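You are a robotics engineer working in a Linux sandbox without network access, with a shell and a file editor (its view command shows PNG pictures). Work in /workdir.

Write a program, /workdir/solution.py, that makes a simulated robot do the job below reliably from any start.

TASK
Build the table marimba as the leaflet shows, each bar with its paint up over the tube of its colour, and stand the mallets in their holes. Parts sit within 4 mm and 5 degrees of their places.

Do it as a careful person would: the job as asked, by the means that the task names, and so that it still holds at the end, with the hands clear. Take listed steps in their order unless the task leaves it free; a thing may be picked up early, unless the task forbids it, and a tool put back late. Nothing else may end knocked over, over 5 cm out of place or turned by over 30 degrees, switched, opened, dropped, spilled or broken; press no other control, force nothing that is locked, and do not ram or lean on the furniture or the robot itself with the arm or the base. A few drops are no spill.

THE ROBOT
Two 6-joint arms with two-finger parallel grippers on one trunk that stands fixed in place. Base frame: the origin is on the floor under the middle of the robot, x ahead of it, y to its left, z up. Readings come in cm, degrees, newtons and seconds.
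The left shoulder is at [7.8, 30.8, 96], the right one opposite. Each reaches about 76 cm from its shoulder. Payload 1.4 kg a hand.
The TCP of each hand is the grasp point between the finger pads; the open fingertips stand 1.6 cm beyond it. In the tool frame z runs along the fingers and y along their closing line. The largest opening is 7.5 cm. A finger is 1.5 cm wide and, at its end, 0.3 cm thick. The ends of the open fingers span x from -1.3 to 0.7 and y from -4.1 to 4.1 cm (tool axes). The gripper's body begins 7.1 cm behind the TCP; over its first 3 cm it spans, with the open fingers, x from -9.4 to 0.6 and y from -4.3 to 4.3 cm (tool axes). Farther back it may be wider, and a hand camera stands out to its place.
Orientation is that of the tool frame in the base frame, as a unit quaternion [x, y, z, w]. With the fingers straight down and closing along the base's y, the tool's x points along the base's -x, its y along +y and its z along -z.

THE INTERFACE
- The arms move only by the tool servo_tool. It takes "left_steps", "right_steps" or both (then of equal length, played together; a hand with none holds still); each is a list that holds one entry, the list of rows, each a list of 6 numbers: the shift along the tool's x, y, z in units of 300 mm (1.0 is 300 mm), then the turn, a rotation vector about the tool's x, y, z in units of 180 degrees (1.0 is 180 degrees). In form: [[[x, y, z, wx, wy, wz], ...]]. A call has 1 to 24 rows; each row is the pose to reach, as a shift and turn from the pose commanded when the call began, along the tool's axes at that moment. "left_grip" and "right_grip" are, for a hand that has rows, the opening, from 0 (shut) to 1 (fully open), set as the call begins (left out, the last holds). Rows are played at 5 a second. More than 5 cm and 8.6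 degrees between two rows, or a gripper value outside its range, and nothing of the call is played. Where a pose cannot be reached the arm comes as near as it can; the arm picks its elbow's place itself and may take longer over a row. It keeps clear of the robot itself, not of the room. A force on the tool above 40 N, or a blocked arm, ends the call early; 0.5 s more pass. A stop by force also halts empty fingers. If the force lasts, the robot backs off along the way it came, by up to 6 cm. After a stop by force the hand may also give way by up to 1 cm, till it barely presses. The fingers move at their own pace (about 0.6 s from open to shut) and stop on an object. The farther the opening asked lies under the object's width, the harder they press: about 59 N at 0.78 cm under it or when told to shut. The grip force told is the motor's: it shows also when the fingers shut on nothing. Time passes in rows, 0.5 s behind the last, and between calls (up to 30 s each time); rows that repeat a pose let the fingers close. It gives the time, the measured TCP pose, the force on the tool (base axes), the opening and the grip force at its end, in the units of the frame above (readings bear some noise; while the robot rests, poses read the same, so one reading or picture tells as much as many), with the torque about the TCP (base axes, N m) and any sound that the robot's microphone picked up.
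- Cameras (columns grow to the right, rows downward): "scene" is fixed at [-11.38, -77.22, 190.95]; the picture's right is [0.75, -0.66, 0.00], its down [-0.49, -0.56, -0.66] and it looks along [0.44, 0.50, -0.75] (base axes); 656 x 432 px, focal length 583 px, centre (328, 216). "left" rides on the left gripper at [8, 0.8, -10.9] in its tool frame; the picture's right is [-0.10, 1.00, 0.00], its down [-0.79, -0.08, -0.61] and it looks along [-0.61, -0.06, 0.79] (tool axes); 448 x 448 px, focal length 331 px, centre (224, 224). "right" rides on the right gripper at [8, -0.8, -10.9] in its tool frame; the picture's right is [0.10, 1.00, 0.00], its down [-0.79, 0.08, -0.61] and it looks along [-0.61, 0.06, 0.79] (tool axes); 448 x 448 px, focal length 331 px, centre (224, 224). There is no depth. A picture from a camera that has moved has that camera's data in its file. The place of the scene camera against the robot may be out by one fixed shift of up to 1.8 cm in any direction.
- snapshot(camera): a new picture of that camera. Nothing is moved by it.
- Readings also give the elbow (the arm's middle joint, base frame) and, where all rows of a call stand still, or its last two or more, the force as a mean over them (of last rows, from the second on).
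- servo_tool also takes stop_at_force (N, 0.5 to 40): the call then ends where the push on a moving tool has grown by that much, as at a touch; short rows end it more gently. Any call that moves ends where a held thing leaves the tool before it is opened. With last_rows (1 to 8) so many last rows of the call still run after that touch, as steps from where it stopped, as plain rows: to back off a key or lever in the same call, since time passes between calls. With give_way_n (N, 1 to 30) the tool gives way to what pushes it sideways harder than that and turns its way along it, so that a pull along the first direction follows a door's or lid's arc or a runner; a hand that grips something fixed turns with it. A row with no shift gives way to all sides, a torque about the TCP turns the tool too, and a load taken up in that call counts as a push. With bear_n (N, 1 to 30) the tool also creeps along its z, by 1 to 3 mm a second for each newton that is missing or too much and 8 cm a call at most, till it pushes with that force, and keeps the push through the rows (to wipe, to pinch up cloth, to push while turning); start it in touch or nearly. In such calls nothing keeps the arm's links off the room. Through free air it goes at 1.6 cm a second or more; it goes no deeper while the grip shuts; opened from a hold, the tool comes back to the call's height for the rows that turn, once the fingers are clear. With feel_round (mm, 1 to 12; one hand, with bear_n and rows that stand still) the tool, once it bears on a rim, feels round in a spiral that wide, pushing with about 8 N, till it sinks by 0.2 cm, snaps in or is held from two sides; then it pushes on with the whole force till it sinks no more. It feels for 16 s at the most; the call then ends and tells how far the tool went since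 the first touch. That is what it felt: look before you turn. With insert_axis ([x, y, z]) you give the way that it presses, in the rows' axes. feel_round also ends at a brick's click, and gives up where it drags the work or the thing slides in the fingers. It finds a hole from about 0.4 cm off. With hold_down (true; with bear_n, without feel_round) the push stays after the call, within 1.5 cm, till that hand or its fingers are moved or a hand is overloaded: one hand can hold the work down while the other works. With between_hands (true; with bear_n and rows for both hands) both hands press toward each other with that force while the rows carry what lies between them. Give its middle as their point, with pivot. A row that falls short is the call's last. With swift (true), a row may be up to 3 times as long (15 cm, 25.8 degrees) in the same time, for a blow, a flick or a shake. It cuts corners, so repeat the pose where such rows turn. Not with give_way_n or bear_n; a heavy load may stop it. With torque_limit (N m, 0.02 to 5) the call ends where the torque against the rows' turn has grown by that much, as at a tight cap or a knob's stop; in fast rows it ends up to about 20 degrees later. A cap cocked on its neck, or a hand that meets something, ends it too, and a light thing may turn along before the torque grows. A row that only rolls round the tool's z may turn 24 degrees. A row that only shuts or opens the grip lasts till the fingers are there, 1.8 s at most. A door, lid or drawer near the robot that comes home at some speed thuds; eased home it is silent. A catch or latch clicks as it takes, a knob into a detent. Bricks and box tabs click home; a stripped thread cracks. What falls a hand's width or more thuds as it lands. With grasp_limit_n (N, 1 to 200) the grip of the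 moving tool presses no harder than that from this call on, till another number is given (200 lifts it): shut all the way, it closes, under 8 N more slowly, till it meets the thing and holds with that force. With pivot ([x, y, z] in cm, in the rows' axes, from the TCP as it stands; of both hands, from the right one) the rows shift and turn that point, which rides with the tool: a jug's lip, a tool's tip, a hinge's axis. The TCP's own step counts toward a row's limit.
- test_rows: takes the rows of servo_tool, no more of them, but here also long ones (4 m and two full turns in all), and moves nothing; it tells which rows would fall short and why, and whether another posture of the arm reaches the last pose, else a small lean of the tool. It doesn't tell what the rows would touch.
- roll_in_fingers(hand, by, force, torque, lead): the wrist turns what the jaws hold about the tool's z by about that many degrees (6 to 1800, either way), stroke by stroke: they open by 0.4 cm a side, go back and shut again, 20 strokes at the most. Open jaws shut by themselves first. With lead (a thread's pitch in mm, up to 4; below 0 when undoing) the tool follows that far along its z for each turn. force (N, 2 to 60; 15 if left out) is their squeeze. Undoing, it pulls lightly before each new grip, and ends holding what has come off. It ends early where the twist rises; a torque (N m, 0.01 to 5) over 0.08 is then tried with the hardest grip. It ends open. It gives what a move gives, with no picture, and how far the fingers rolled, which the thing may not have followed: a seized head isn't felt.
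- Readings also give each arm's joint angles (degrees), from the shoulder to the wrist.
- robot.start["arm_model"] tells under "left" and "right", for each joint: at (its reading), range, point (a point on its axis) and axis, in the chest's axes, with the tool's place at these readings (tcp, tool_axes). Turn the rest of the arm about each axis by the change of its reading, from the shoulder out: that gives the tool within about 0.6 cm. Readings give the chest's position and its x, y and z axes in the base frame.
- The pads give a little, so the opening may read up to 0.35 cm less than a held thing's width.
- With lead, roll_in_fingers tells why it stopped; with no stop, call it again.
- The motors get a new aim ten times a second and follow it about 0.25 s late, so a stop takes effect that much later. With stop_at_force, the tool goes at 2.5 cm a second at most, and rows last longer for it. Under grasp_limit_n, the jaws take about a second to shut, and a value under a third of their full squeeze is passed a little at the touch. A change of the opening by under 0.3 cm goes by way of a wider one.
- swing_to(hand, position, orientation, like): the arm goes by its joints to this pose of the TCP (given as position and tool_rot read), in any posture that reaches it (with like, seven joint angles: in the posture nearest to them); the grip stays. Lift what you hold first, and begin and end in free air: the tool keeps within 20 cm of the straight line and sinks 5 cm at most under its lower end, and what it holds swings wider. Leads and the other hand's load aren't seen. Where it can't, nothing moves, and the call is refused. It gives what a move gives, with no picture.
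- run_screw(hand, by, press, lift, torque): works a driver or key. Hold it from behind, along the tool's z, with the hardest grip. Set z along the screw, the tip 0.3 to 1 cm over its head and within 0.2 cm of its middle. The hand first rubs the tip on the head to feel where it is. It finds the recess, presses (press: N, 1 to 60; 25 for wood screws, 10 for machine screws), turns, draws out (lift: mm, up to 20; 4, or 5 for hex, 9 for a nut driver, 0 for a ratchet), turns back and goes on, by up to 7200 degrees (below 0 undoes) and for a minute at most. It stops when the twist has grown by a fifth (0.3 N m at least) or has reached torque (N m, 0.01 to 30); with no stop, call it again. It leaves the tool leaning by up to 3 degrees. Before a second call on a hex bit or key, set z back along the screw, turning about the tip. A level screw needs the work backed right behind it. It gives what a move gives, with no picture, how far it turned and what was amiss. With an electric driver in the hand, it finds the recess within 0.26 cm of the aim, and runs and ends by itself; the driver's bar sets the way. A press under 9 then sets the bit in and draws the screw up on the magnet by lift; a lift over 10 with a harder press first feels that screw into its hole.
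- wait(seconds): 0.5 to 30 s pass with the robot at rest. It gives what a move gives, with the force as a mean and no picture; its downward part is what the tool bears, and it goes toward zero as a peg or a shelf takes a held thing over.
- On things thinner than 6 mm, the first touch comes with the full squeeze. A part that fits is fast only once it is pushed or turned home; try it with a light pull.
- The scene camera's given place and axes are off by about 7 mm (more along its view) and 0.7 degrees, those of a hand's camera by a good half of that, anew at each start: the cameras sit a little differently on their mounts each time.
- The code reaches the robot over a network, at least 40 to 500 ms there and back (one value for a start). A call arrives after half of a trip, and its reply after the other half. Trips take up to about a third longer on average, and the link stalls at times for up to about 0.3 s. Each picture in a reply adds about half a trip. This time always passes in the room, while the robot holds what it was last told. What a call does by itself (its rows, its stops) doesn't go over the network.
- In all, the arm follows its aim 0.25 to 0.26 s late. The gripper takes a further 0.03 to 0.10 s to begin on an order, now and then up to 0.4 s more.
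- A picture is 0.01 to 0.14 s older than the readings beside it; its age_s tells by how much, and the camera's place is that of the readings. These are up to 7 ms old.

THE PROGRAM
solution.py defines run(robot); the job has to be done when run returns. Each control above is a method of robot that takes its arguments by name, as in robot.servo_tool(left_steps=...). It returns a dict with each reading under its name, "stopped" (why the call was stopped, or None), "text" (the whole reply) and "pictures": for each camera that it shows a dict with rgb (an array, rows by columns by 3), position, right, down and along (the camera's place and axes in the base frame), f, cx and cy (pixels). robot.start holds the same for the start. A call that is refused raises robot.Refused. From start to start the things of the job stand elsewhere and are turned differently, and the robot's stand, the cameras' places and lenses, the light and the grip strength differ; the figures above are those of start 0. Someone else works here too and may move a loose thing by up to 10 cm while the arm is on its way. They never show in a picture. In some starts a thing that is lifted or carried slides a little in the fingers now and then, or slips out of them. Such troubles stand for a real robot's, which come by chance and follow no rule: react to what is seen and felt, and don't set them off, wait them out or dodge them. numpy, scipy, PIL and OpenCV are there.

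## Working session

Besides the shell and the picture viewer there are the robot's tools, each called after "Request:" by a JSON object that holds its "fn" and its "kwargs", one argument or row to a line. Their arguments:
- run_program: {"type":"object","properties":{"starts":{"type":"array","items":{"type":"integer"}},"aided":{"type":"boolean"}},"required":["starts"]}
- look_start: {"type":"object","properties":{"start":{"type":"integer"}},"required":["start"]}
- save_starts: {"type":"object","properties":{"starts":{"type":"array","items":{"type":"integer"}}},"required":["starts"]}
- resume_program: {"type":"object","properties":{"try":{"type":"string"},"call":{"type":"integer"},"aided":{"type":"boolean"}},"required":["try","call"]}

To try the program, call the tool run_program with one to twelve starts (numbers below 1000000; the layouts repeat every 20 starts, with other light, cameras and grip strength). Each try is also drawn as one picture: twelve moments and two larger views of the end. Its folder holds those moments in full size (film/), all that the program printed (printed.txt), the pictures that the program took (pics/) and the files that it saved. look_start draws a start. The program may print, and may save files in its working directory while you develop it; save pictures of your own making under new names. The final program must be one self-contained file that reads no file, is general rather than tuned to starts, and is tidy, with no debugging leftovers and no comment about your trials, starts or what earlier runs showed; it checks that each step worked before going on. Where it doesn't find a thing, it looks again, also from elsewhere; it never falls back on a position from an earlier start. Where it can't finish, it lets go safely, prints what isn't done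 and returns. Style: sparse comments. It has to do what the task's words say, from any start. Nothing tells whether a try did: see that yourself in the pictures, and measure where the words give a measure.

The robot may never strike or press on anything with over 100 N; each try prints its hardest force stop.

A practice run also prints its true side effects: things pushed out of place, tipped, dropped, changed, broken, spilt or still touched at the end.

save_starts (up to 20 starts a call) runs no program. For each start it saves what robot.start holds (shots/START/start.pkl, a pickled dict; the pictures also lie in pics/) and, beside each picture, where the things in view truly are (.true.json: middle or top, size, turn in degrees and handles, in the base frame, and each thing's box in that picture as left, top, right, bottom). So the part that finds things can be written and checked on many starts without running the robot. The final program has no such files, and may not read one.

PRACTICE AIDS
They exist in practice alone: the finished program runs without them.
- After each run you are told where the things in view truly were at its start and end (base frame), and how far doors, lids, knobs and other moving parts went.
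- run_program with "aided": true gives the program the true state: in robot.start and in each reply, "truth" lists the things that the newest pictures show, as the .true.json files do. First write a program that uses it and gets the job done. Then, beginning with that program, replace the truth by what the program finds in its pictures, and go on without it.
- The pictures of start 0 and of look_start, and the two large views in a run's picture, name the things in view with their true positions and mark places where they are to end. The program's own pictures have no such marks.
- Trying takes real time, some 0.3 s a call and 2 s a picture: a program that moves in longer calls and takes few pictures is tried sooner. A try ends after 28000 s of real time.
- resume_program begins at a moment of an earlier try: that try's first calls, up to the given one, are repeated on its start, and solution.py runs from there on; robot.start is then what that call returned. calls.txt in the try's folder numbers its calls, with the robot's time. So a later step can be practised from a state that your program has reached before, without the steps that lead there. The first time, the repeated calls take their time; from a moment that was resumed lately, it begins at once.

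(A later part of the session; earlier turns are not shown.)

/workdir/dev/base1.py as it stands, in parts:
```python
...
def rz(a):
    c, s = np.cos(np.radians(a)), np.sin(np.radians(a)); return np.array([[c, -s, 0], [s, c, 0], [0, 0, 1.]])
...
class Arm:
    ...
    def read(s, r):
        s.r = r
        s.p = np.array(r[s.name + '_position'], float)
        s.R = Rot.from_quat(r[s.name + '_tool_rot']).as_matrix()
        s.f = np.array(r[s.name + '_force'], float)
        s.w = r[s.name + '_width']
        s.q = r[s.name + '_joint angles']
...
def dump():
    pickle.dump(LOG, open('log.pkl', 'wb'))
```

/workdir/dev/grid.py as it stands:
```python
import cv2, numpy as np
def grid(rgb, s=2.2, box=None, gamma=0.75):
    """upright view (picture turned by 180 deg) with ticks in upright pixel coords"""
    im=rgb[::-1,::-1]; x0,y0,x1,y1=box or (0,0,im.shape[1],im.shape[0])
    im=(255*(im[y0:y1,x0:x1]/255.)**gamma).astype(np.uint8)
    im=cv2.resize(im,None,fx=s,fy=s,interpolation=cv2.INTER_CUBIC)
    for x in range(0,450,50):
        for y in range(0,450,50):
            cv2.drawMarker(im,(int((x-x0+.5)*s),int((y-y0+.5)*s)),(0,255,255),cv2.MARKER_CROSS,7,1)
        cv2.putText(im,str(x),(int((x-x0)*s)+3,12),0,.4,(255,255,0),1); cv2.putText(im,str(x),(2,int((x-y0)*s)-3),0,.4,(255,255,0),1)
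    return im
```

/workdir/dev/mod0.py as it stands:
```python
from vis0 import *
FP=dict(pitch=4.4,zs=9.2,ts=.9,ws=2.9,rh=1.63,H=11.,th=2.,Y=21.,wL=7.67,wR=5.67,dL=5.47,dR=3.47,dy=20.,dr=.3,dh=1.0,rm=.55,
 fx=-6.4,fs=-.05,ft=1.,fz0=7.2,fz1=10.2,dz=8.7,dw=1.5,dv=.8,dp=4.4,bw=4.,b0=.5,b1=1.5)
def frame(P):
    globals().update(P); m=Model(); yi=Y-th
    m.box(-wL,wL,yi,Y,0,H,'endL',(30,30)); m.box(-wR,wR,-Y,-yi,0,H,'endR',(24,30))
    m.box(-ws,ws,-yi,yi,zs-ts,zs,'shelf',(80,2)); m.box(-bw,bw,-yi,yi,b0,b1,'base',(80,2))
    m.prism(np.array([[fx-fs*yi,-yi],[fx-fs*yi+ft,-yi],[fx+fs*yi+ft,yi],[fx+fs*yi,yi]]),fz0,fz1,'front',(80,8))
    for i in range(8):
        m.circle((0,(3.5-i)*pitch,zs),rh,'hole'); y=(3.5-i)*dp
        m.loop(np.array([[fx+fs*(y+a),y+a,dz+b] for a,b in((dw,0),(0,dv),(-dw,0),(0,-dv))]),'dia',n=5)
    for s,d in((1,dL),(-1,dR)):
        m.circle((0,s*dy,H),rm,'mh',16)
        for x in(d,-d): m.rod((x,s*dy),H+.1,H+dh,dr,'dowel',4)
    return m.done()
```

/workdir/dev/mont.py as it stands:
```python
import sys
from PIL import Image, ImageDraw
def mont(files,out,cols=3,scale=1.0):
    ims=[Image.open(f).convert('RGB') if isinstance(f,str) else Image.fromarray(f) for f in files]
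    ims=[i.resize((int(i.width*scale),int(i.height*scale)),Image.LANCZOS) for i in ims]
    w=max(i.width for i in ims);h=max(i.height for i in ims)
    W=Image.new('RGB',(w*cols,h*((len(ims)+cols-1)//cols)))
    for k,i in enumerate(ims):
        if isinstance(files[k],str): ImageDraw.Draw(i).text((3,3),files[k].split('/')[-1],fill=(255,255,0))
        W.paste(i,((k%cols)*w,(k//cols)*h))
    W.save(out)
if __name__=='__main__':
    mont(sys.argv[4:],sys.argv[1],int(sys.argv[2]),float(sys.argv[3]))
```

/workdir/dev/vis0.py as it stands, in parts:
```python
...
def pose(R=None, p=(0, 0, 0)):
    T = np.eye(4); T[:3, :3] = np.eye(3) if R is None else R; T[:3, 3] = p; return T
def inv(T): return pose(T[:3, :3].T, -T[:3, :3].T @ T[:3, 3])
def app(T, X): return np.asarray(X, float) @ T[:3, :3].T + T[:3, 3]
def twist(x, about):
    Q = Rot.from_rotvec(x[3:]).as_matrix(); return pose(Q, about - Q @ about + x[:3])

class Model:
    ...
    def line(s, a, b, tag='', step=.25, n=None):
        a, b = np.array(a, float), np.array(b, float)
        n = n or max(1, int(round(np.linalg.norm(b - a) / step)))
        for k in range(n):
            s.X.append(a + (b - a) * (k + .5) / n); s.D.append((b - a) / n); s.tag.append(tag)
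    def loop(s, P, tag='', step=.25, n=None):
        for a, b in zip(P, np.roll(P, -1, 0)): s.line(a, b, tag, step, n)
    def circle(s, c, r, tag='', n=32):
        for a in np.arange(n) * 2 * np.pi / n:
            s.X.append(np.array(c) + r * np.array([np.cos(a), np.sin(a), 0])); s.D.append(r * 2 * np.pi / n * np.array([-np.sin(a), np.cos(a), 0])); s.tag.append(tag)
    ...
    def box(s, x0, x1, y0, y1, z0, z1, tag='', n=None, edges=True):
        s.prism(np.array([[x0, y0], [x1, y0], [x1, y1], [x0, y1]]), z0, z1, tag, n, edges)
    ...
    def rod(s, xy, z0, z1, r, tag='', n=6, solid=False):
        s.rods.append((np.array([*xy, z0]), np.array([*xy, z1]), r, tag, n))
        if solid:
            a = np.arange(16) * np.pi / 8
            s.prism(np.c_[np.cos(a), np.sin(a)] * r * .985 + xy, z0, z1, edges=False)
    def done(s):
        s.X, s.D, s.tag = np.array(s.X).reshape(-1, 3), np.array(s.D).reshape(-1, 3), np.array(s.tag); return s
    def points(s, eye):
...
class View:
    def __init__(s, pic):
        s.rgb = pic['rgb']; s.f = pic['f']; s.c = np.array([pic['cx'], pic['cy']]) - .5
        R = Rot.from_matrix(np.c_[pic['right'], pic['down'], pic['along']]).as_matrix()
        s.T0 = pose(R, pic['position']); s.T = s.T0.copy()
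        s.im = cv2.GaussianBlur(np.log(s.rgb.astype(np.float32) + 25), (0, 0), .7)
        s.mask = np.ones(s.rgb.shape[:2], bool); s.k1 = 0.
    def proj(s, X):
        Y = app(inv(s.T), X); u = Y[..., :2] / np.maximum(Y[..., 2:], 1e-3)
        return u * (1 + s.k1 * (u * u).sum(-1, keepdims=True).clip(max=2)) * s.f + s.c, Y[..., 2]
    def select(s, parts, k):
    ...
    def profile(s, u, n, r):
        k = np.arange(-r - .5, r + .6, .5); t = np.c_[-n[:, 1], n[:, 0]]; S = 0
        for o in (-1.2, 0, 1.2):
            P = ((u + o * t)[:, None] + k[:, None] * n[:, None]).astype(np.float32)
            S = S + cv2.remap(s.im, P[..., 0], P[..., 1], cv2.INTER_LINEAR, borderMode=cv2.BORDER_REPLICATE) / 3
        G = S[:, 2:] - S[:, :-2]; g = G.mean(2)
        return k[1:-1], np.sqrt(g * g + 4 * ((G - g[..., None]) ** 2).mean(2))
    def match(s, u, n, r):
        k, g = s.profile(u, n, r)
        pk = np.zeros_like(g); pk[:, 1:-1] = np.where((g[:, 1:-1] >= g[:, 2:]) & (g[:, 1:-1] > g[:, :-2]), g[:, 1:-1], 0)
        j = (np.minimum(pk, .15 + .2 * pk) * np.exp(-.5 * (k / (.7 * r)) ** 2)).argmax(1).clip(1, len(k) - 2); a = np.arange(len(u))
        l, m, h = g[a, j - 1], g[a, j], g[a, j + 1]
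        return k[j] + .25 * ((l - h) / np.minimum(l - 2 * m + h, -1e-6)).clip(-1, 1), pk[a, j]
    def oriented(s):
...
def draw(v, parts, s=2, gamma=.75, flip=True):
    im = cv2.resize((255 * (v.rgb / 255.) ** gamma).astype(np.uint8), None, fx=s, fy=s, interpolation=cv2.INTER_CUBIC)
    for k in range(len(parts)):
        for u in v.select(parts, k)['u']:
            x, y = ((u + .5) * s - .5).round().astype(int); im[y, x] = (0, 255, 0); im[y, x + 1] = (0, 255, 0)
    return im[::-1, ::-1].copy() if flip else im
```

View /workdir/tmp/a.png

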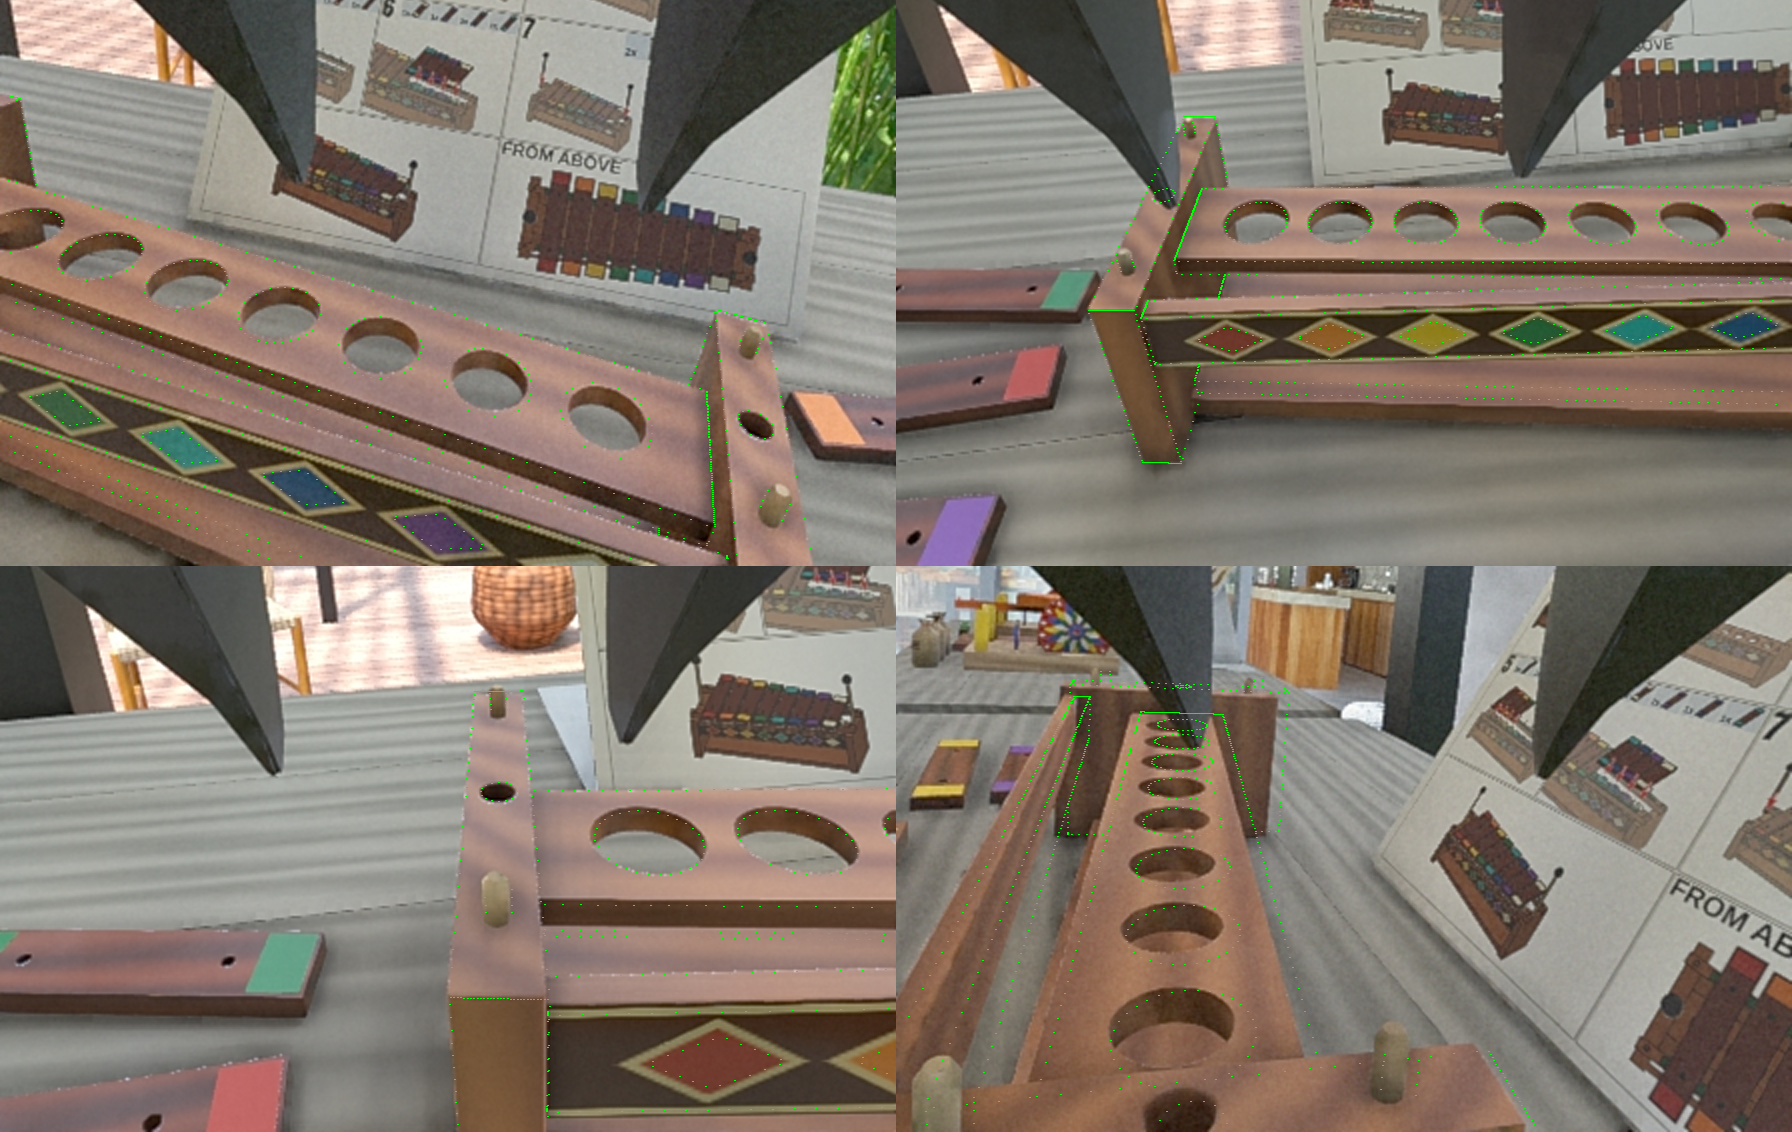

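```bash
cd /workdir/dev; cat >> mod0.py <<'E'
FP.update(bw=5.,b0=0.,b1=1.2,ts=1.0)
FP.update(rl=21.3,rw=.7,rz1=1.4,ry=20.1,rr=.38,fl=17.6,fw=.6,fh=1.6,pp=4.42,pr=.15,ph=3.4,
  tr=1.95,tb=1.5,ti=1.2,tc=1.0,bx=1.8,bt=1.2,bp=2.2,bq=1.75,bh=.3,bn=.276)
def rail(P):
    globals().update(P); m=Model()
    m.box(-rw,rw,-rl,rl,0,rz1,'rail',(60,4)); m.box(-fw,fw,-fl,fl,rz1,fh,edges=False)
    m.loop(np.array([[-fw,-fl,fh],[fw,-fl,fh],[fw,fl,fh],[-fw,fl,fh]]),'felt',n=30)
    for s in(1,-1): m.circle((0,s*ry,rz1),rr,'rh',16)
    for i in range(8): m.rod((0,(3.5-i)*pp),fh+.1,ph,pr,'pin',5)
    return m.done()
TH=dict(red=7.9,orange=7.0,yellow=6.2,green=5.9,teal=5.2,blue=4.7,purple=4.2,white=3.9)
for c in TH: FP['h'+c]=TH[c]
def tube(P,c):
    globals().update(P); m=Model(); h=P['h'+c]
    m.circle((0,0,h),tr,'rim'); m.circle((0,0,h),ti,'bore'); m.circle((0,0,h-tc),tr,'collar'); m.circle((0,0,0),tb,'foot')
    m.rod((0,0),h-tc,h,tr,'cs',4,True); m.rod((0,0),0,h-tc,tb,'ts',10,True)
    return m.done()
def bar(P,c):
    globals().update(P); m=Model(); l=(19-.8*list(TH).index(c))/2
    m.box(-bx,bx,-l,l,0,bt,'bar',(24,3))
    for s in(1,-1):
        m.line((-bq,s*(l-bp),bt),(bq,s*(l-bp),bt),'paint',n=12); m.circle((0,s*2*l*bn,bt),bh,'bh',12)
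    return m.done()
def scene(P,S):
    return [(frame(P) if k[0]=='frame' else rail(P) if k[0]=='rail' else tube(P,k[1]) if k[0]=='tube' else bar(P,k[1]), pose(rz(v[2]),[v[0],v[1],74.3])) for k,v in S.items()]
S0={('frame',0):[63.3,-.7,-9],('rail',0):[44.7,-1.2,-4],('rail',1):[49.2,-1,0],('tube','red'):[45,32.7,0],('tube','orange'):[44,25.2,0],('tube','yellow'):[44,-38.4,0],('tube','green'):[42.5,48.1,0],('tube','teal'):[38.6,-26.9,0],('tube','blue'):[39.2,30.8,0],
('bar','red'):[64.4,35.8,2],('bar','orange'):[72.7,-38,9],('bar','yellow'):[50.6,35.3,1],('bar','green'):[72.1,34,-10],('bar','teal'):[50.4,-34.3,3]}
def coarse(v,parts,r=40,rolls=(-4,-2,0,2,4)):
    O=v.oriented(); sel=[v.select(parts,k) for k in range(len(parts))]
    u=np.concatenate([s['u'] for s in sel]);n=np.concatenate([s['n'] for s in sel]);w=np.concatenate([s['w'] for s in sel])
    if len(u)<30: return 0
    best=(-1e9,)
    for a in rolls:
        Q=rz(a)[:2,:2]; uu=((u-v.c)@Q.T+v.c).round().astype(int).clip(-50,500)+100; nn=n@Q.T
        b=(np.arctan2(nn[:,1],nn[:,0])/np.pi*8).round().astype(int)%8; S=np.zeros((2*r+1,2*r+1),np.float32)
        for (x,y),bb,ww in zip(uu,b,w): S+=ww*O[bb,y-r:y+r+1,x-r:x+r+1]
        y,x=np.unravel_index(S.argmax(),S.shape); best=max(best,(S.max(),a,x-r,y-r))
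    s,a,x,y=best; W=np.concatenate([app(T,q['X']) for (m,T),q in zip(parts,sel)])
    ok,rv,tv=cv2.solvePnP(W,(u-v.c)@rz(a)[:2,:2].T+v.c+[x,y],np.array([[v.f,0,v.c[0]],[0,v.f,v.c[1]],[0,0,1]]),None,Rot.from_matrix(inv(v.T)[:3,:3]).as_rotvec(),inv(v.T)[:3,3].copy(),True)
    v.T=inv(pose(Rot.from_rotvec(rv.ravel()).as_matrix(),tv.ravel())); return best
def err(v,p):
    D=v.T@inv(v.T0); return np.r_[app(D,p)-p,Rot.from_matrix(D[:3,:3]).as_rotvec(degrees=True)]
def refine(v,parts,p,radii=(8,6,4,3,2,2),e0=np.zeros(6),sig=np.array([.5,.5,.5,3,3,3])):
    for r in radii:
        sel=[v.select(parts,k) for k in range(len(parts))]
        W=np.concatenate([app(T,q['X']) for (m,T),q in zip(parts,sel)]); u=np.concatenate([s['u'] for s in sel]);n=np.concatenate([s['n'] for s in sel]);w=np.concatenate([s['w'] for s in sel])
        if len(u)<30: return 0,0
        d,g=v.match(u,n,r); w=w*np.minimum(g/.1,1); T=v.T.copy(); J=[]
        for k in range(6):
            x=np.zeros(6); x[k]=1e-3 if k<3 else np.radians(1e-3); v.T=twist(x,p)@T; J.append(((v.proj(W)[0]-u)*n).sum(1)*1e3)
        v.T=T; J=np.array(J).T; x=np.zeros(6); e=err(v,p)-e0
        for it in range(6):
            ww=w/(1+((d-J@x)/(r/4))**2)**2
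            x=np.linalg.solve(J.T@(J*ww[:,None])+np.diag(1/sig**2),J.T@(ww*d)-e/sig**2)
        v.T=twist(np.r_[x[:3],np.radians(x[3:])],p)@T
    return round(w.sum()),round((w*(abs(d-J@x)<.8)).sum()/w.sum(),2)
def masks(L):
    M={}
    for c in('left','right'):
        A=np.array([l['pic']['rgb'].max(2) for l in L if l['cam']==c]); m=(np.percentile(A,85,axis=0)<105).astype(np.uint8); m[:160]=0
        M[c]=cv2.dilate(cv2.morphologyEx(m,cv2.MORPH_OPEN,np.ones((3,3))),np.ones((11,11)))==0
    return M
E
cat > t2.py <<'E'
from mod0 import *
import pickle
from mont import mont
np.set_printoptions(suppress=True,precision=2,linewidth=200)
L=pickle.load(open('../runs/004_start0/log.pkl','rb')); M=masks(L)
out={}
for i,l in enumerate(L):
    if l['cam']=='scene' or l['tag']=='leaf': continue
    S=dict(S0)
    if i>=22: S['frame',0]=[63,-1.1,-10]
    parts=scene(FP,S)
    e=[-0.2,0.2,-0.4,-3.2,1.3,3.6] if l['cam']=='right' else [-0.2,0,0,-0.2,-0.7,-1.2]
    v=View(l['pic']); v.mask=M[l['cam']]; v.T=twist(np.r_[e[:3],np.radians(e[3:])],l['p'])@v.T0
    b=coarse(v,parts,25,(-2,0,2)); q=refine(v,parts,l['p'],e0=np.array(e))
    print(i,l['cam'][0],q,err(v,l['p']),np.array(l['q'])[[0,1,3,4,5,6]].round())
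    out[i]=(v.T,q)
pickle.dump(out,open('../tmp/cams.pkl','wb'))
E
python3 t2.py
```

```text
0 r (1129, np.float64(0.74)) [-0.29  0.46  0.09 -2.32  0.96  3.73] [17. 14. 84. 74. 93. 16.]
1 r (477, np.float64(0.68)) [-0.48  0.37 -0.31 -3.24  1.1   3.4 ] [14. 22. 73. 52. 97. 12.]
9 r (25, np.float64(0.92)) [-0.39  0.43 -0.46 -2.9   2.12  3.77] [13. 59. 37. 40. 99.  9.]
10 r (0, 0) [-0.2  0.2 -0.4 -3.2  1.3  3.6] [ 21.  60.  37.  34. 106.  14.]
11 r (71, np.float64(0.8)) [-0.59 -0.14 -0.8  -4.78 -0.08  1.94] [ 28.  61.  37.  30. 104.  12.]
12 r (209, np.float64(0.81)) [-0.41  0.39 -0.15 -2.98  1.57  3.38] [11. 56. 37. 56. 96. 10.]
13 r (479, np.float64(0.66)) [-0.37  0.14 -0.21 -3.08  0.57  3.55] [  6.  56.  38.  58.  76. -25.]
14 r (458, np.float64(0.69)) [-0.22 -0.06 -0.53 -2.88 -0.48  2.9 ] [  5.  59.  37.  53.  54. -44.]
15 r (225, np.float64(0.85)) [-0.27  0.55 -0.15 -3.81  2.15  2.83] [ 19.  59.  36.  58. 117.  42.]
16 r (484, np.float64(0.67)) [-0.37  0.33 -0.21 -2.94  1.04  3.83] [16. 56. 38. 64. 96. 15.]
17 r (442, np.float64(0.65)) [-0.07 -0.02 -0.78 -3.25  0.81  3.84] [ 30.  55.  40.  53. 106.  25.]
18 r (624, np.float64(0.66)) [-0.36  0.36 -0.41 -3.72  0.97  3.5 ] [ 24.  48.  40.  65. 102.  21.]
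19 r (930, np.float64(0.74)) [-0.19  0.04 -0.22 -3.29  1.04  3.56] [25. 46. 37. 78. 99. 24.]
20 r (819, np.float64(0.72)) [-0.11 -0.12 -0.23 -3.23  0.76  3.52] [30. 55. 41. 71. 98. 30.]
21 r (519, np.float64(0.65)) [-0.03  0.25 -0.21 -1.85  1.39  4.25] [17. 62. 36. 74. 92. 16.]
22 r (519, np.float64(0.66)) [-0.32 -0.21 -0.38 -1.56  1.95  3.46] [17. 61. 39. 73. 91. 16.]
23 r (329, np.float64(0.59)) [-0.5   0.51 -1.01 -4.32  3.02  2.43] [25. 70. 18. 79. 94. 24.]
24 r (493, np.float64(0.6)) [-0.3  -0.09  0.37 -2.21 -1.82  2.27] [32. 74. 14. 76. 99. 30.]
25 r (721, np.float64(0.65)) [-0.25  0.33 -0.51 -1.51  2.2   3.52] [ 18.  58.  44.  72.  87. -34.]
26 r (607, np.float64(0.69)) [-0.29  0.32  0.   -1.79  0.65  4.03] [14. 38. 79. 59. 90. 13.]
27 r (707, np.float64(0.63)) [-0.05 -0.07 -0.05 -1.83  0.7   3.59] [24. 42. 72. 60. 91. 23.]
28 r (601, np.float64(0.67)) [-0.06 -0.16 -0.07 -1.65  1.46  4.03] [ 24.  33.  87.  56.  91. -36.]
29 r (572, np.float64(0.66)) [-0.3   0.56  0.32 -1.91  1.33  3.83] [ 2. 33. 85. 56. 90.  2.]
30 r (300, np.float64(0.64)) [-0.28  0.77  0.19 -0.87  1.12  4.1 ] [-12.  45.  62.  67.  89. -12.]
31 r (637, np.float64(0.64)) [-0.31  0.67  0.47 -1.65  1.63  3.75] [-8. 32. 71. 72. 89. -8.]
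32 r (168, np.float64(0.72)) [-0.72  0.82 -0.43 -0.89  0.57  2.7 ] [-7. 70. 17. 84. 88. -8.]
33 r (79, np.float64(0.69)) [-0.75  0.28 -1.08 -1.91  5.98  2.92] [-7. 69. 27. 60. 86. -7.]
34 r (150, np.float64(0.78)) [-0.86  0.46 -0.14 -2.15  1.48  3.67] [-7. 61. 19. 74. 86. -7.]
35 r (74, np.float64(0.84)) [-0.34  1.   -0.79 -2.01  0.5   3.39] [-8. 70. 30. 36. 84. -6.]
36 r (437, np.float64(0.66)) [-0.34  0.76  0.07 -1.59  1.38  3.76] [-8. 47. 36. 87. 87. -8.]
37 r (567, np.float64(0.75)) [-0.34  0.89  0.02 -0.13  1.28  4.14] [-33.   7.  90.  76.  85. -32.]
38 l (1074, np.float64(0.73)) [-0.27 -0.07  0.15 -0.2  -1.38 -0.9 ] [-0. 10. 88. 72. 90. -1.]
39 l (574, np.float64(0.77)) [-0.36  0.25  0.03 -0.07 -0.95 -1.64] [13. 22. 72. 52. 97. 11.]
43 l (114, np.float64(0.9)) [-0.63 -0.09  0.01  1.03 -0.93 -1.83] [14. 59. 39. 39. 99. 10.]
44 l (41, np.float64(0.92)) [-0.52  0.14  0.11 -0.18 -0.51 -1.55] [ 22.  59.  38.  33. 107.  14.]
45 l (0, 0) [-0.2 -0.   0.  -0.2 -0.7 -1.2] [ 28.  61.  36.  31. 105.  12.]
46 l (378, np.float64(0.69)) [-0.26  0.11 -0.09  0.13 -0.81 -1.59] [11. 56. 40. 55. 96. 10.]
47 l (484, np.float64(0.69)) [-0.25  0.15  0.08  0.34 -1.47 -1.4 ] [  6.  57.  35.  57.  75. -25.]
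48 l (547, np.float64(0.68)) [-0.37  0.32 -0.01 -0.04 -2.91 -1.2 ] [  3.  60.  38.  45.  48. -42.]
49 l (355, np.float64(0.74)) [-0.53 -0.04 -0.02  0.2  -0.45 -1.31] [ 19.  58.  36.  58. 117.  42.]
50 l (529, np.float64(0.75)) [-0.37 -0.   -0.11 -0.07 -0.87 -1.76] [16. 56. 38. 59. 98. 14.]
51 l (558, np.float64(0.67)) [-0.38  0.18 -0.13 -0.21 -0.39 -1.61] [ 29.  56.  38.  55. 106.  25.]
52 l (688, np.float64(0.71)) [-0.49 -0.05 -0.01 -0.25 -0.39 -1.81] [ 24.  48.  40.  66. 102.  22.]
53 l (911, np.float64(0.71)) [-0.32  0.16 -0.03 -0.31 -0.55 -1.44] [ 25.  46.  38.  78. 100.  24.]
54 l (778, np.float64(0.68)) [-0.27  0.04 -0.22  0.   -0.53 -0.82] [31. 57. 39. 72. 99. 29.]
55 l (569, np.float64(0.69)) [-0.32  0.07 -0.05 -0.44 -0.98 -1.35] [16. 62. 36. 73. 93. 16.]
56 l (425, np.float64(0.66)) [-0.21  0.17 -0.04 -0.67 -0.76 -1.04] [16. 62. 45. 73. 90. 16.]
57 l (430, np.float64(0.62)) [-0.14  0.16 -0.07 -0.52 -0.13 -0.73] [25. 67. 36. 73. 91. 24.]
58 l (427, np.float64(0.67)) [-0.22  0.04  0.03 -0.86 -0.47 -1.21] [22. 42. 81. 58. 90. 22.]
59 l (598, np.float64(0.65)) [-0.19 -0.02  0.19 -0.19 -1.18 -0.99] [ 3. 33. 87. 60. 91.  3.]
60 l (529, np.float64(0.65)) [-0.19  0.03  0.18 -0.19 -1.52 -1.02] [-10.  42.  71.  67.  91. -10.]
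61 l (263, np.float64(0.85)) [-0.38  0.    0.31  0.46 -1.38 -0.16] [-6. 61. 35. 75. 90. -6.]
62 l (228, np.float64(0.88)) [-0.51  0.04  0.52  0.88 -0.5   0.11] [-5. 68. 34. 58. 88. -5.]
63 l (290, np.float64(0.81)) [-0.37 -0.21  0.5   1.21 -0.62  0.12] [-5. 58. 37. 62. 88. -5.]
64 l (129, np.float64(0.77)) [-0.73  0.39  0.43  0.32 -0.14 -1.47] [-5. 71. 40. 30. 87. -4.]
65 l (578, np.float64(0.71)) [-0.22 -0.1   0.29 -0.13 -1.13 -1.07] [-6. 48. 44. 82. 89. -5.]
66 l (523, np.float64(0.76)) [-0.26  0.04  0.36  0.18 -1.68 -0.96] [-29.   8.  97.  71.  88. -29.]
```

```bash
cd /workdir/dev; cat > ba.py <<'E'
from mod0 import *
import pickle, sys
from mont import mont
np.set_printoptions(suppress=True,precision=2,linewidth=200)
L=pickle.load(open('../runs/004_start0/log.pkl','rb')); M=masks(L); C=pickle.load(open('../tmp/cams.pkl','rb'))
V={}
for i,(T,q) in C.items():
    if q[0]>200: v=View(L[i]['pic']); v.mask=M[L[i]['cam']]; v.T=T; V[i]=v
P=dict(FP); S={k:list(v) for k,v in S0.items()}; S2=[63,-1.1,-10]
for k,v in S.items(): P.update({(k,j):v[j] for j in range(3)})
P.update({('f2',j):S2[j] for j in range(3)}); P['f']=331.4; P['k1']=0.
P0=dict(P)
free=[k for k in P if k not in('Y','b0','hpurple','hwhite') and not(type(k)==tuple and k[0][0]=='tube' and k[1]==2)]
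def build(P):
    G={k:v for k,v in P.items() if type(k)==str and k not in('f',)}
    a=scene(G,{k:[P[k,j] for j in range(3)] for k in S}); b=list(a); b[0]=(a[0][0],pose(rz(P['f2',2]),[P['f2',0],P['f2',1],74.3])); return a,b
for r in (6,5,4,3,2,2):
    B=build(P); Bs=[build({**P,k:P[k]+1e-3}) for k in free]; n=len(free); H=np.zeros((n,n)); b=np.zeros(n); back={}; stat={}
    for i,v in V.items():
        v.f,v.k1=P['f'],P['k1']; parts=B[i>=22]; refine(v,parts,L[i]['p'],(r,),sig=np.array([3,3,3,20,20,20.]))
        sel=[v.select(parts,k) for k in range(len(parts))]
        def world(parts): return np.concatenate([app(T,m.points(app(inv(T),v.T[:3,3]))[0][q['i']]) for (m,T),q in zip(parts,sel) if len(q['i'])])
        W=world(parts); u,nn,w,tag=[np.concatenate([s[a] for s in sel]) for a in('u','n','w','tag')]
        d,g=v.match(u,nn,r); w=w*np.minimum(g/.1,1)/(1+(d/(r/4))**2)**2
        for t in set(tag): stat.setdefault(t,[]).extend(zip(d[tag==t],g[tag==t]))
        J=[]
        for k,Bk in zip(free,Bs):
            v.f,v.k1=P['f']+1e-3*(k=='f'),P['k1']+1e-3*(k=='k1'); J.append(((v.proj(world(Bk[i>=22]))[0]-u)*nn).sum(1)*1e3)
        v.f,v.k1=P['f'],P['k1']; T=v.T.copy(); K=[]
        for k in range(6):
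            x=np.zeros(6); x[k]=1e-4; v.T=twist(x,L[i]['p'])@T; K.append(((v.proj(W)[0]-u)*nn).sum(1)*1e4)
        v.T=T; J=np.array(J).T; K=np.array(K).T; A=np.linalg.inv(K.T@(K*w[:,None])+np.eye(6)*.1); JK=J.T@(K*w[:,None])
        H+=J.T@(J*w[:,None])-JK@A@JK.T; b+=J.T@(w*d)-JK@A@K.T@(w*d); back[i]=(A,JK,K.T@(w*d))
    pri=np.array([(400 if k[1]<2 else 4) if type(k)==tuple else .01 if k=='f' else 1 for k in free])
    x=np.linalg.solve(H+np.diag(pri),b-pri*np.array([P[k]-P0[k] for k in free]))
    for k,xx in zip(free,x): P[k]+=xx
    for i,(A,JK,kb) in back.items(): V[i].T=twist(A@(kb-JK.T@x),L[i]['p'])@V[i].T
print({k:round(float(v),3) for k,v in P.items() if type(k)==str}); print({k:[round(float(P[k,j]),2) for j in range(3)] for k in list(S)+['f2']})
print(' '.join(f"{t}:{np.median(np.abs(np.array(s)[:,0])):.2f}/{np.median(np.array(s)[:,1]):.2f}" for t,s in sorted(stat.items())))
pickle.dump((P,{i:v.T for i,v in V.items()}),open('../tmp/ba.pkl','wb'))
B=build(P); mont([draw(V[i],B[i>=22],2)[300:] for i in (27,57,59,46)],'../tmp/a.png',2,1)
E
time python3 ba.py
```

```text
{'pitch': 4.453, 'zs': 9.334, 'ts': 0.926, 'ws': 2.808, 'rh': 1.561, 'H': 11.019, 'th': 1.983, 'Y': 21.0, 'wL': 7.616, 'wR': 5.636, 'dL': 5.475, 'dR': 3.483, 'dy': 20.009, 'dr': 0.289, 'dh': 1.0, 'rm': 0.532, 'fx': -6.382, 'fs': -0.05, 'ft': 0.939, 'fz0': 7.27, 'fz1': 10.312, 'dz': 8.667, 'dw': 1.563, 'dv': 0.995, 'dp': 4.406, 'bw': 4.961, 'b0': 0.0, 'b1': 1.354, 'rl': 21.324, 'rw': 0.69, 'rz1': 1.5, 'ry': 20.049, 'rr': 0.306, 'fl': 17.633, 'fw': 0.52, 'fh': 1.712, 'pp': 4.41, 'pr': 0.143, 'ph': 3.4, 'tr': 1.96, 'tb': 1.55, 'ti': 1.241, 'tc': 1.346, 'bx': 1.789, 'bt': 1.093, 'bp': 2.414, 'bq': 1.75, 'bh': 0.238, 'bn': 0.277, 'hred': 7.81, 'horange': 6.957, 'hyellow': 6.165, 'hgreen': 5.8, 'hteal':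 5.178, 'hblue': 4.682, 'hpurple': 4.2, 'hwhite': 3.9, 'f': 331.444, 'k1': -0.0}
{('frame', 0): [63.36, -0.7, -9.44], ('rail', 0): [44.67, -1.19, -3.57], ('rail', 1): [49.19, -1.0, -0.03], ('tube', 'red'): [44.98, 32.69, 0.0], ('tube', 'orange'): [44.02, 25.21, 0.0], ('tube', 'yellow'): [44.0, -38.42, 0.0], ('tube', 'green'): [42.49, 48.18, 0.0], ('tube', 'teal'): [38.62, -26.95, 0.0], ('tube', 'blue'): [39.21, 30.81, 0.0], ('bar', 'red'): [64.38, 35.85, 1.69], ('bar', 'orange'): [72.67, -38.06, 8.8], ('bar', 'yellow'): [50.66, 35.32, 0.68], ('bar', 'green'): [72.04, 34.08, -9.73], ('bar', 'teal'): [50.36, -34.38, 3.35], 'f2': [63.06, -1.13, -9.8]}
bar.hi:0.33/0.19 bar.lo:0.15/0.24 bar.up:0.57/0.20 base.hi:0.21/0.19 base.lo:0.24/0.10 base.up:0.26/0.16 bh:0.27/0.36 bore:1.01/0.40 collar:0.30/0.19 cs:0.29/0.21 dia:0.25/0.23 dowel:0.26/0.15 endL.hi:0.26/0.17 endL.lo:0.23/0.11 endL.up:0.20/0.17 endR.hi:0.28/0.15 endR.lo:0.50/0.09 endR.up:0.30/0.14 felt:0.65/0.05 foot:0.84/0.10 front.hi:0.44/0.19 front.lo:0.18/0.33 front.up:0.56/0.17 hole:0.53/0.25 mh:0.37/0.48 paint:0.16/0.17 pin:0.25/0.24 rail.hi:0.29/0.14 rail.lo:0.23/0.15 rail.up:0.52/0.14 rh:0.39/0.47 rim:0.12/0.22 shelf.hi:0.16/0.21 shelf.lo:0.14/0.34 shelf.up:0.50/0.19 ts:0.66/0.11
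real	0m57.801s
user	1m22.239s
sys	0m0.326s
```

View /workdir/tmp/a.png

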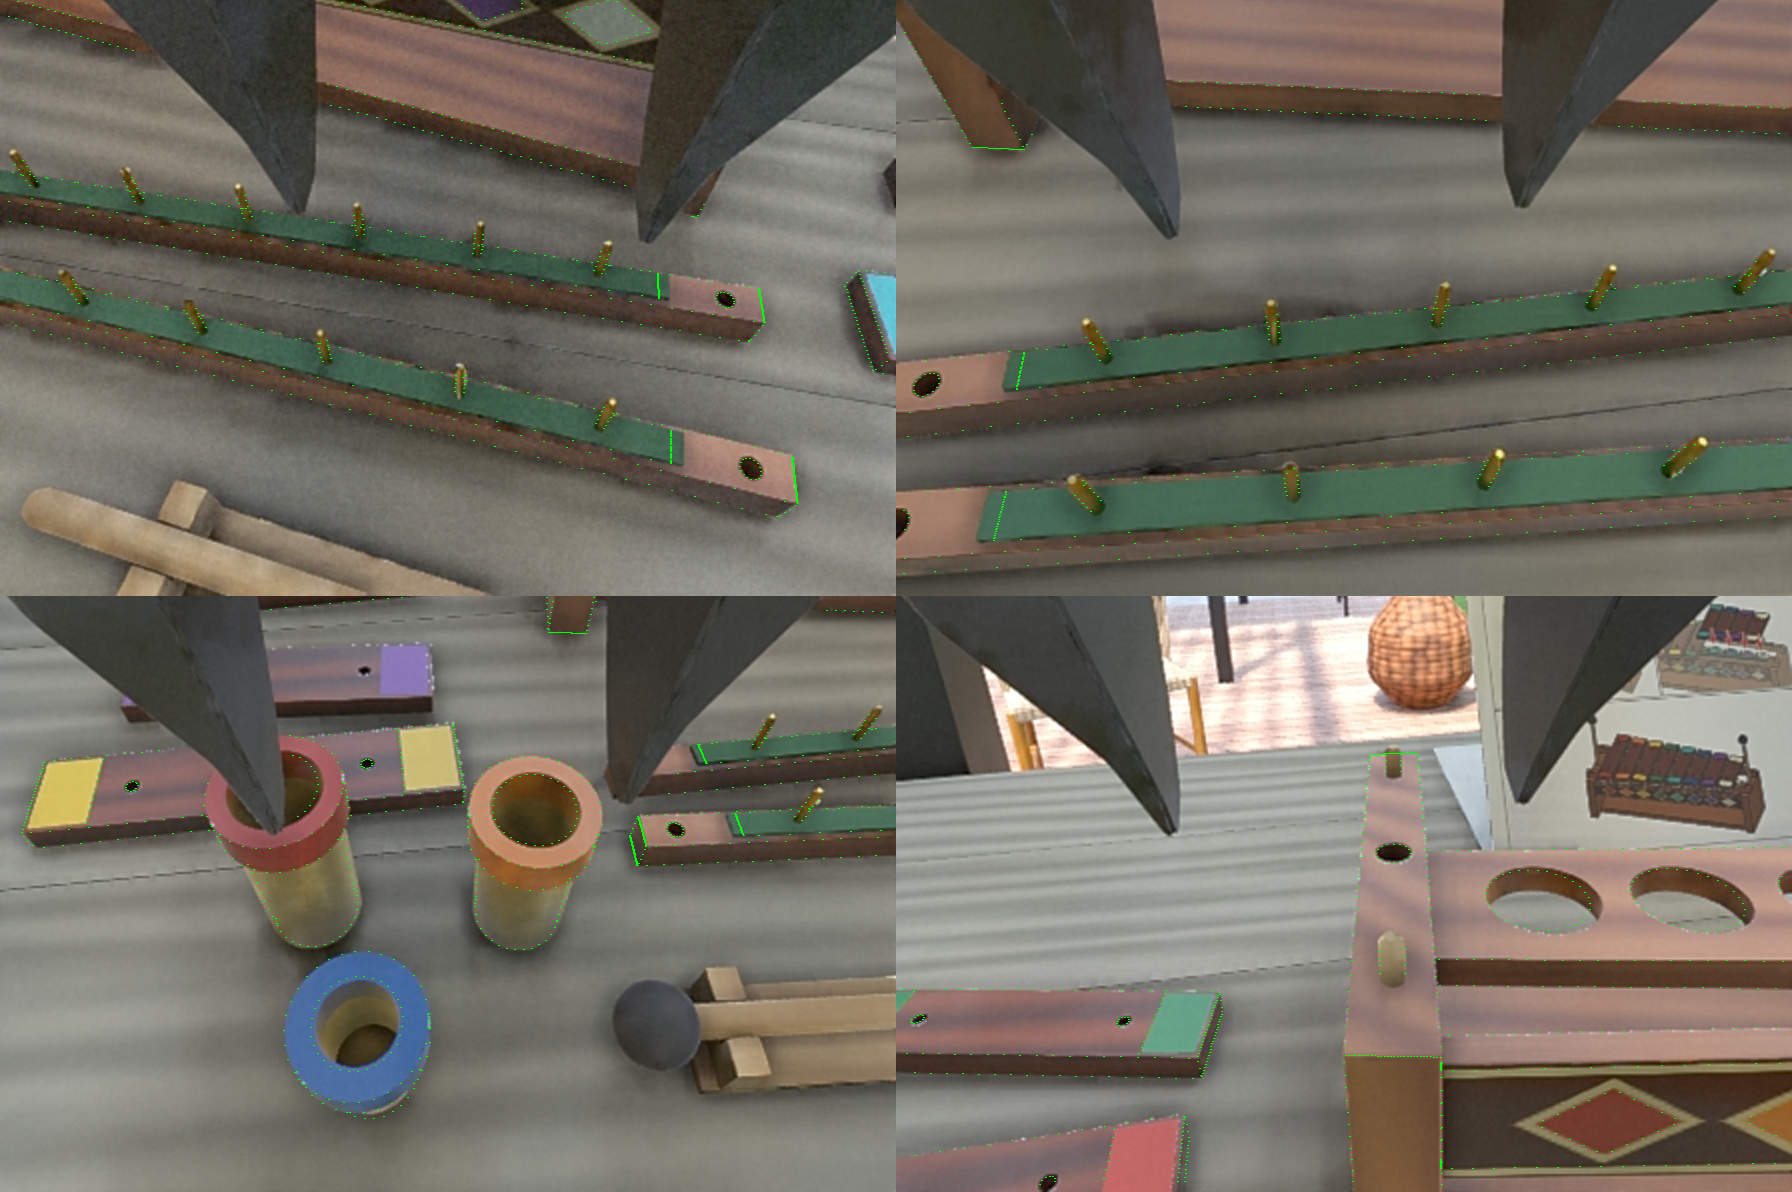

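```bash
cd /workdir/dev; python3 - <<'E'
import re
s=open('vis0.py').read()
s=s.replace("s.im = cv2.GaussianBlur(np.log(s.rgb.astype(np.float32) + 25), (0, 0), .7)","s.raw = cv2.GaussianBlur(s.rgb.astype(np.float32) + 25, (0, 0), .6); s.im = np.log(s.raw)")
s=s.replace("cv2.remap(s.im, P","cv2.remap(s.raw, P")
s=s.replace("G = S[:, 2:] - S[:, :-2]; g","G = (S[:, 2:] - S[:, :-2]) / S.mean(1, keepdims=True); g")
open('vis0.py','w').write(s)
s=open('mod0.py').read()
s=s.replace("m.circle((0,(3.5-i)*pitch,zs),rh,'hole')","m.circle((0,(3.5-i)*pitch,zs),P[f'rh{i}'],'hole')")
s=s.replace("h=P['h'+c]","h=P['h'+c]; tb=P['tb'+c]; ti=P['ti'+c]; tc=P['tc'+c]")
s=s.replace("def scene(","""FP.update({'pitch': 4.4, 'zs': 9.334, 'ts': 0.926, 'ws': 2.808, 'H': 11.019, 'th': 1.983, 'wL': 7.616, 'wR': 5.636, 'dL': 5.475, 'dR': 3.483, 'dr': 0.289, 'rm': 0.532, 'fx': -6.382, 'ft': 0.939, 'fz0': 7.27, 'fz1': 10.312, 'dz': 8.667, 'dw': 1.563, 'dv': 0.995, 'bw': 4.961, 'b1': 1.354, 'rz1': 1.5, 'ry': 20.049, 'rr': 0.306, 'fl': 17.95, 'fw': 0.55, 'fh': 1.712, 'tc': 1.346,'bt': 1.15, 'bp': 2.414, 'bh': 0.238})
for i,c in enumerate(TH): FP.update({f'rh{i}':1.72-.05*i,'tb'+c:1.62-.05*i,'ti'+c:1.35-.05*i,'tc'+c:1.35})
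def scene(""")
open('mod0.py','w').write(s)
s=open('ba.py').read()
s=s.replace("mont([draw","#")
s=s.replace("'hpurple','hwhite')","'hpurple','hwhite','f','k1','rh','tb','ti','tc')")
open('ba.py','w').write(s)
E
python3 ba.py | head -1; python3 - <<'E'
import pickle,sys
from mont import mont
from grid import grid
L=pickle.load(open('../runs/004_start0/log.pkl','rb'))
g=lambda i,x,y,w:grid(L[i]['pic']['rgb'],480/w,(x,y,x+w,y+w))
mont([g(14,0,368,80),g(13,150,295,100),g(57,160,360,80),g(28,50,180,220),g(58,200,220,220),g(29,200,220,220),g(30,100,200,240),g(37,200,150,240)],'../tmp/a.png',4,1)
E
```

```text
{'pitch': 4.403, 'zs': 9.383, 'ts': 0.948, 'ws': 2.806, 'rh': 1.63, 'H': 11.069, 'th': 1.983, 'Y': 21.0, 'wL': 7.631, 'wR': 5.639, 'dL': 5.481, 'dR': 3.48, 'dy': 20.01, 'dr': 0.295, 'dh': 1.0, 'rm': 0.546, 'fx': -6.378, 'fs': -0.05, 'ft': 0.933, 'fz0': 7.29, 'fz1': 10.333, 'dz': 8.689, 'dw': 1.584, 'dv': 1.018, 'dp': 4.407, 'bw': 4.915, 'b0': 0.0, 'b1': 1.349, 'rl': 21.315, 'rw': 0.693, 'rz1': 1.513, 'ry': 20.038, 'rr': 0.321, 'fl': 18.017, 'fw': 0.51, 'fh': 1.746, 'pp': 4.408, 'pr': 0.151, 'ph': 3.4, 'tr': 1.954, 'tb': 1.5, 'ti': 1.2, 'tc': 1.346, 'bx': 1.785, 'bt': 1.118, 'bp': 2.406, 'bq': 1.75, 'bh': 0.259, 'bn': 0.277, 'hred': 7.771, 'horange': 6.921, 'hyellow': 6.155, 'hgreen': 5.813, 'hteal': 5.193, 'hblue': 4.617, 'hpurple': 4.2, 'hwhite': 3.9, 'rh0': 1.728, 'tbred': 1.694, 'tired': 1.376, 'tcred': 1.369, 'rh1': 1.68, 'tborange': 1.618, 'tiorange': 1.324, 'tcorange': 1.389, 'rh2': 1.624, 'tbyellow': 1.575, 'tiyellow': 1.275, 'tcyellow': 1.391, 'rh3': 1.575, 'tbgreen': 1.494, 'tigreen': 1.231, 'tcgreen': 1.369, 'rh4': 1.525, 'tbteal': 1.437, 'titeal': 1.175, 'tcteal': 1.334, 'rh5': 1.481, 'tbblue': 1.425, 'tiblue': 1.128, 'tcblue': 1.358, 'rh6': 1.433, 'tbpurple':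 1.32, 'tipurple': 1.05, 'tcpurple': 1.35, 'rh7': 1.386, 'tbwhite': 1.27, 'tiwhite': 1.0, 'tcwhite': 1.35, 'f': 331.4, 'k1': 0.0}
```

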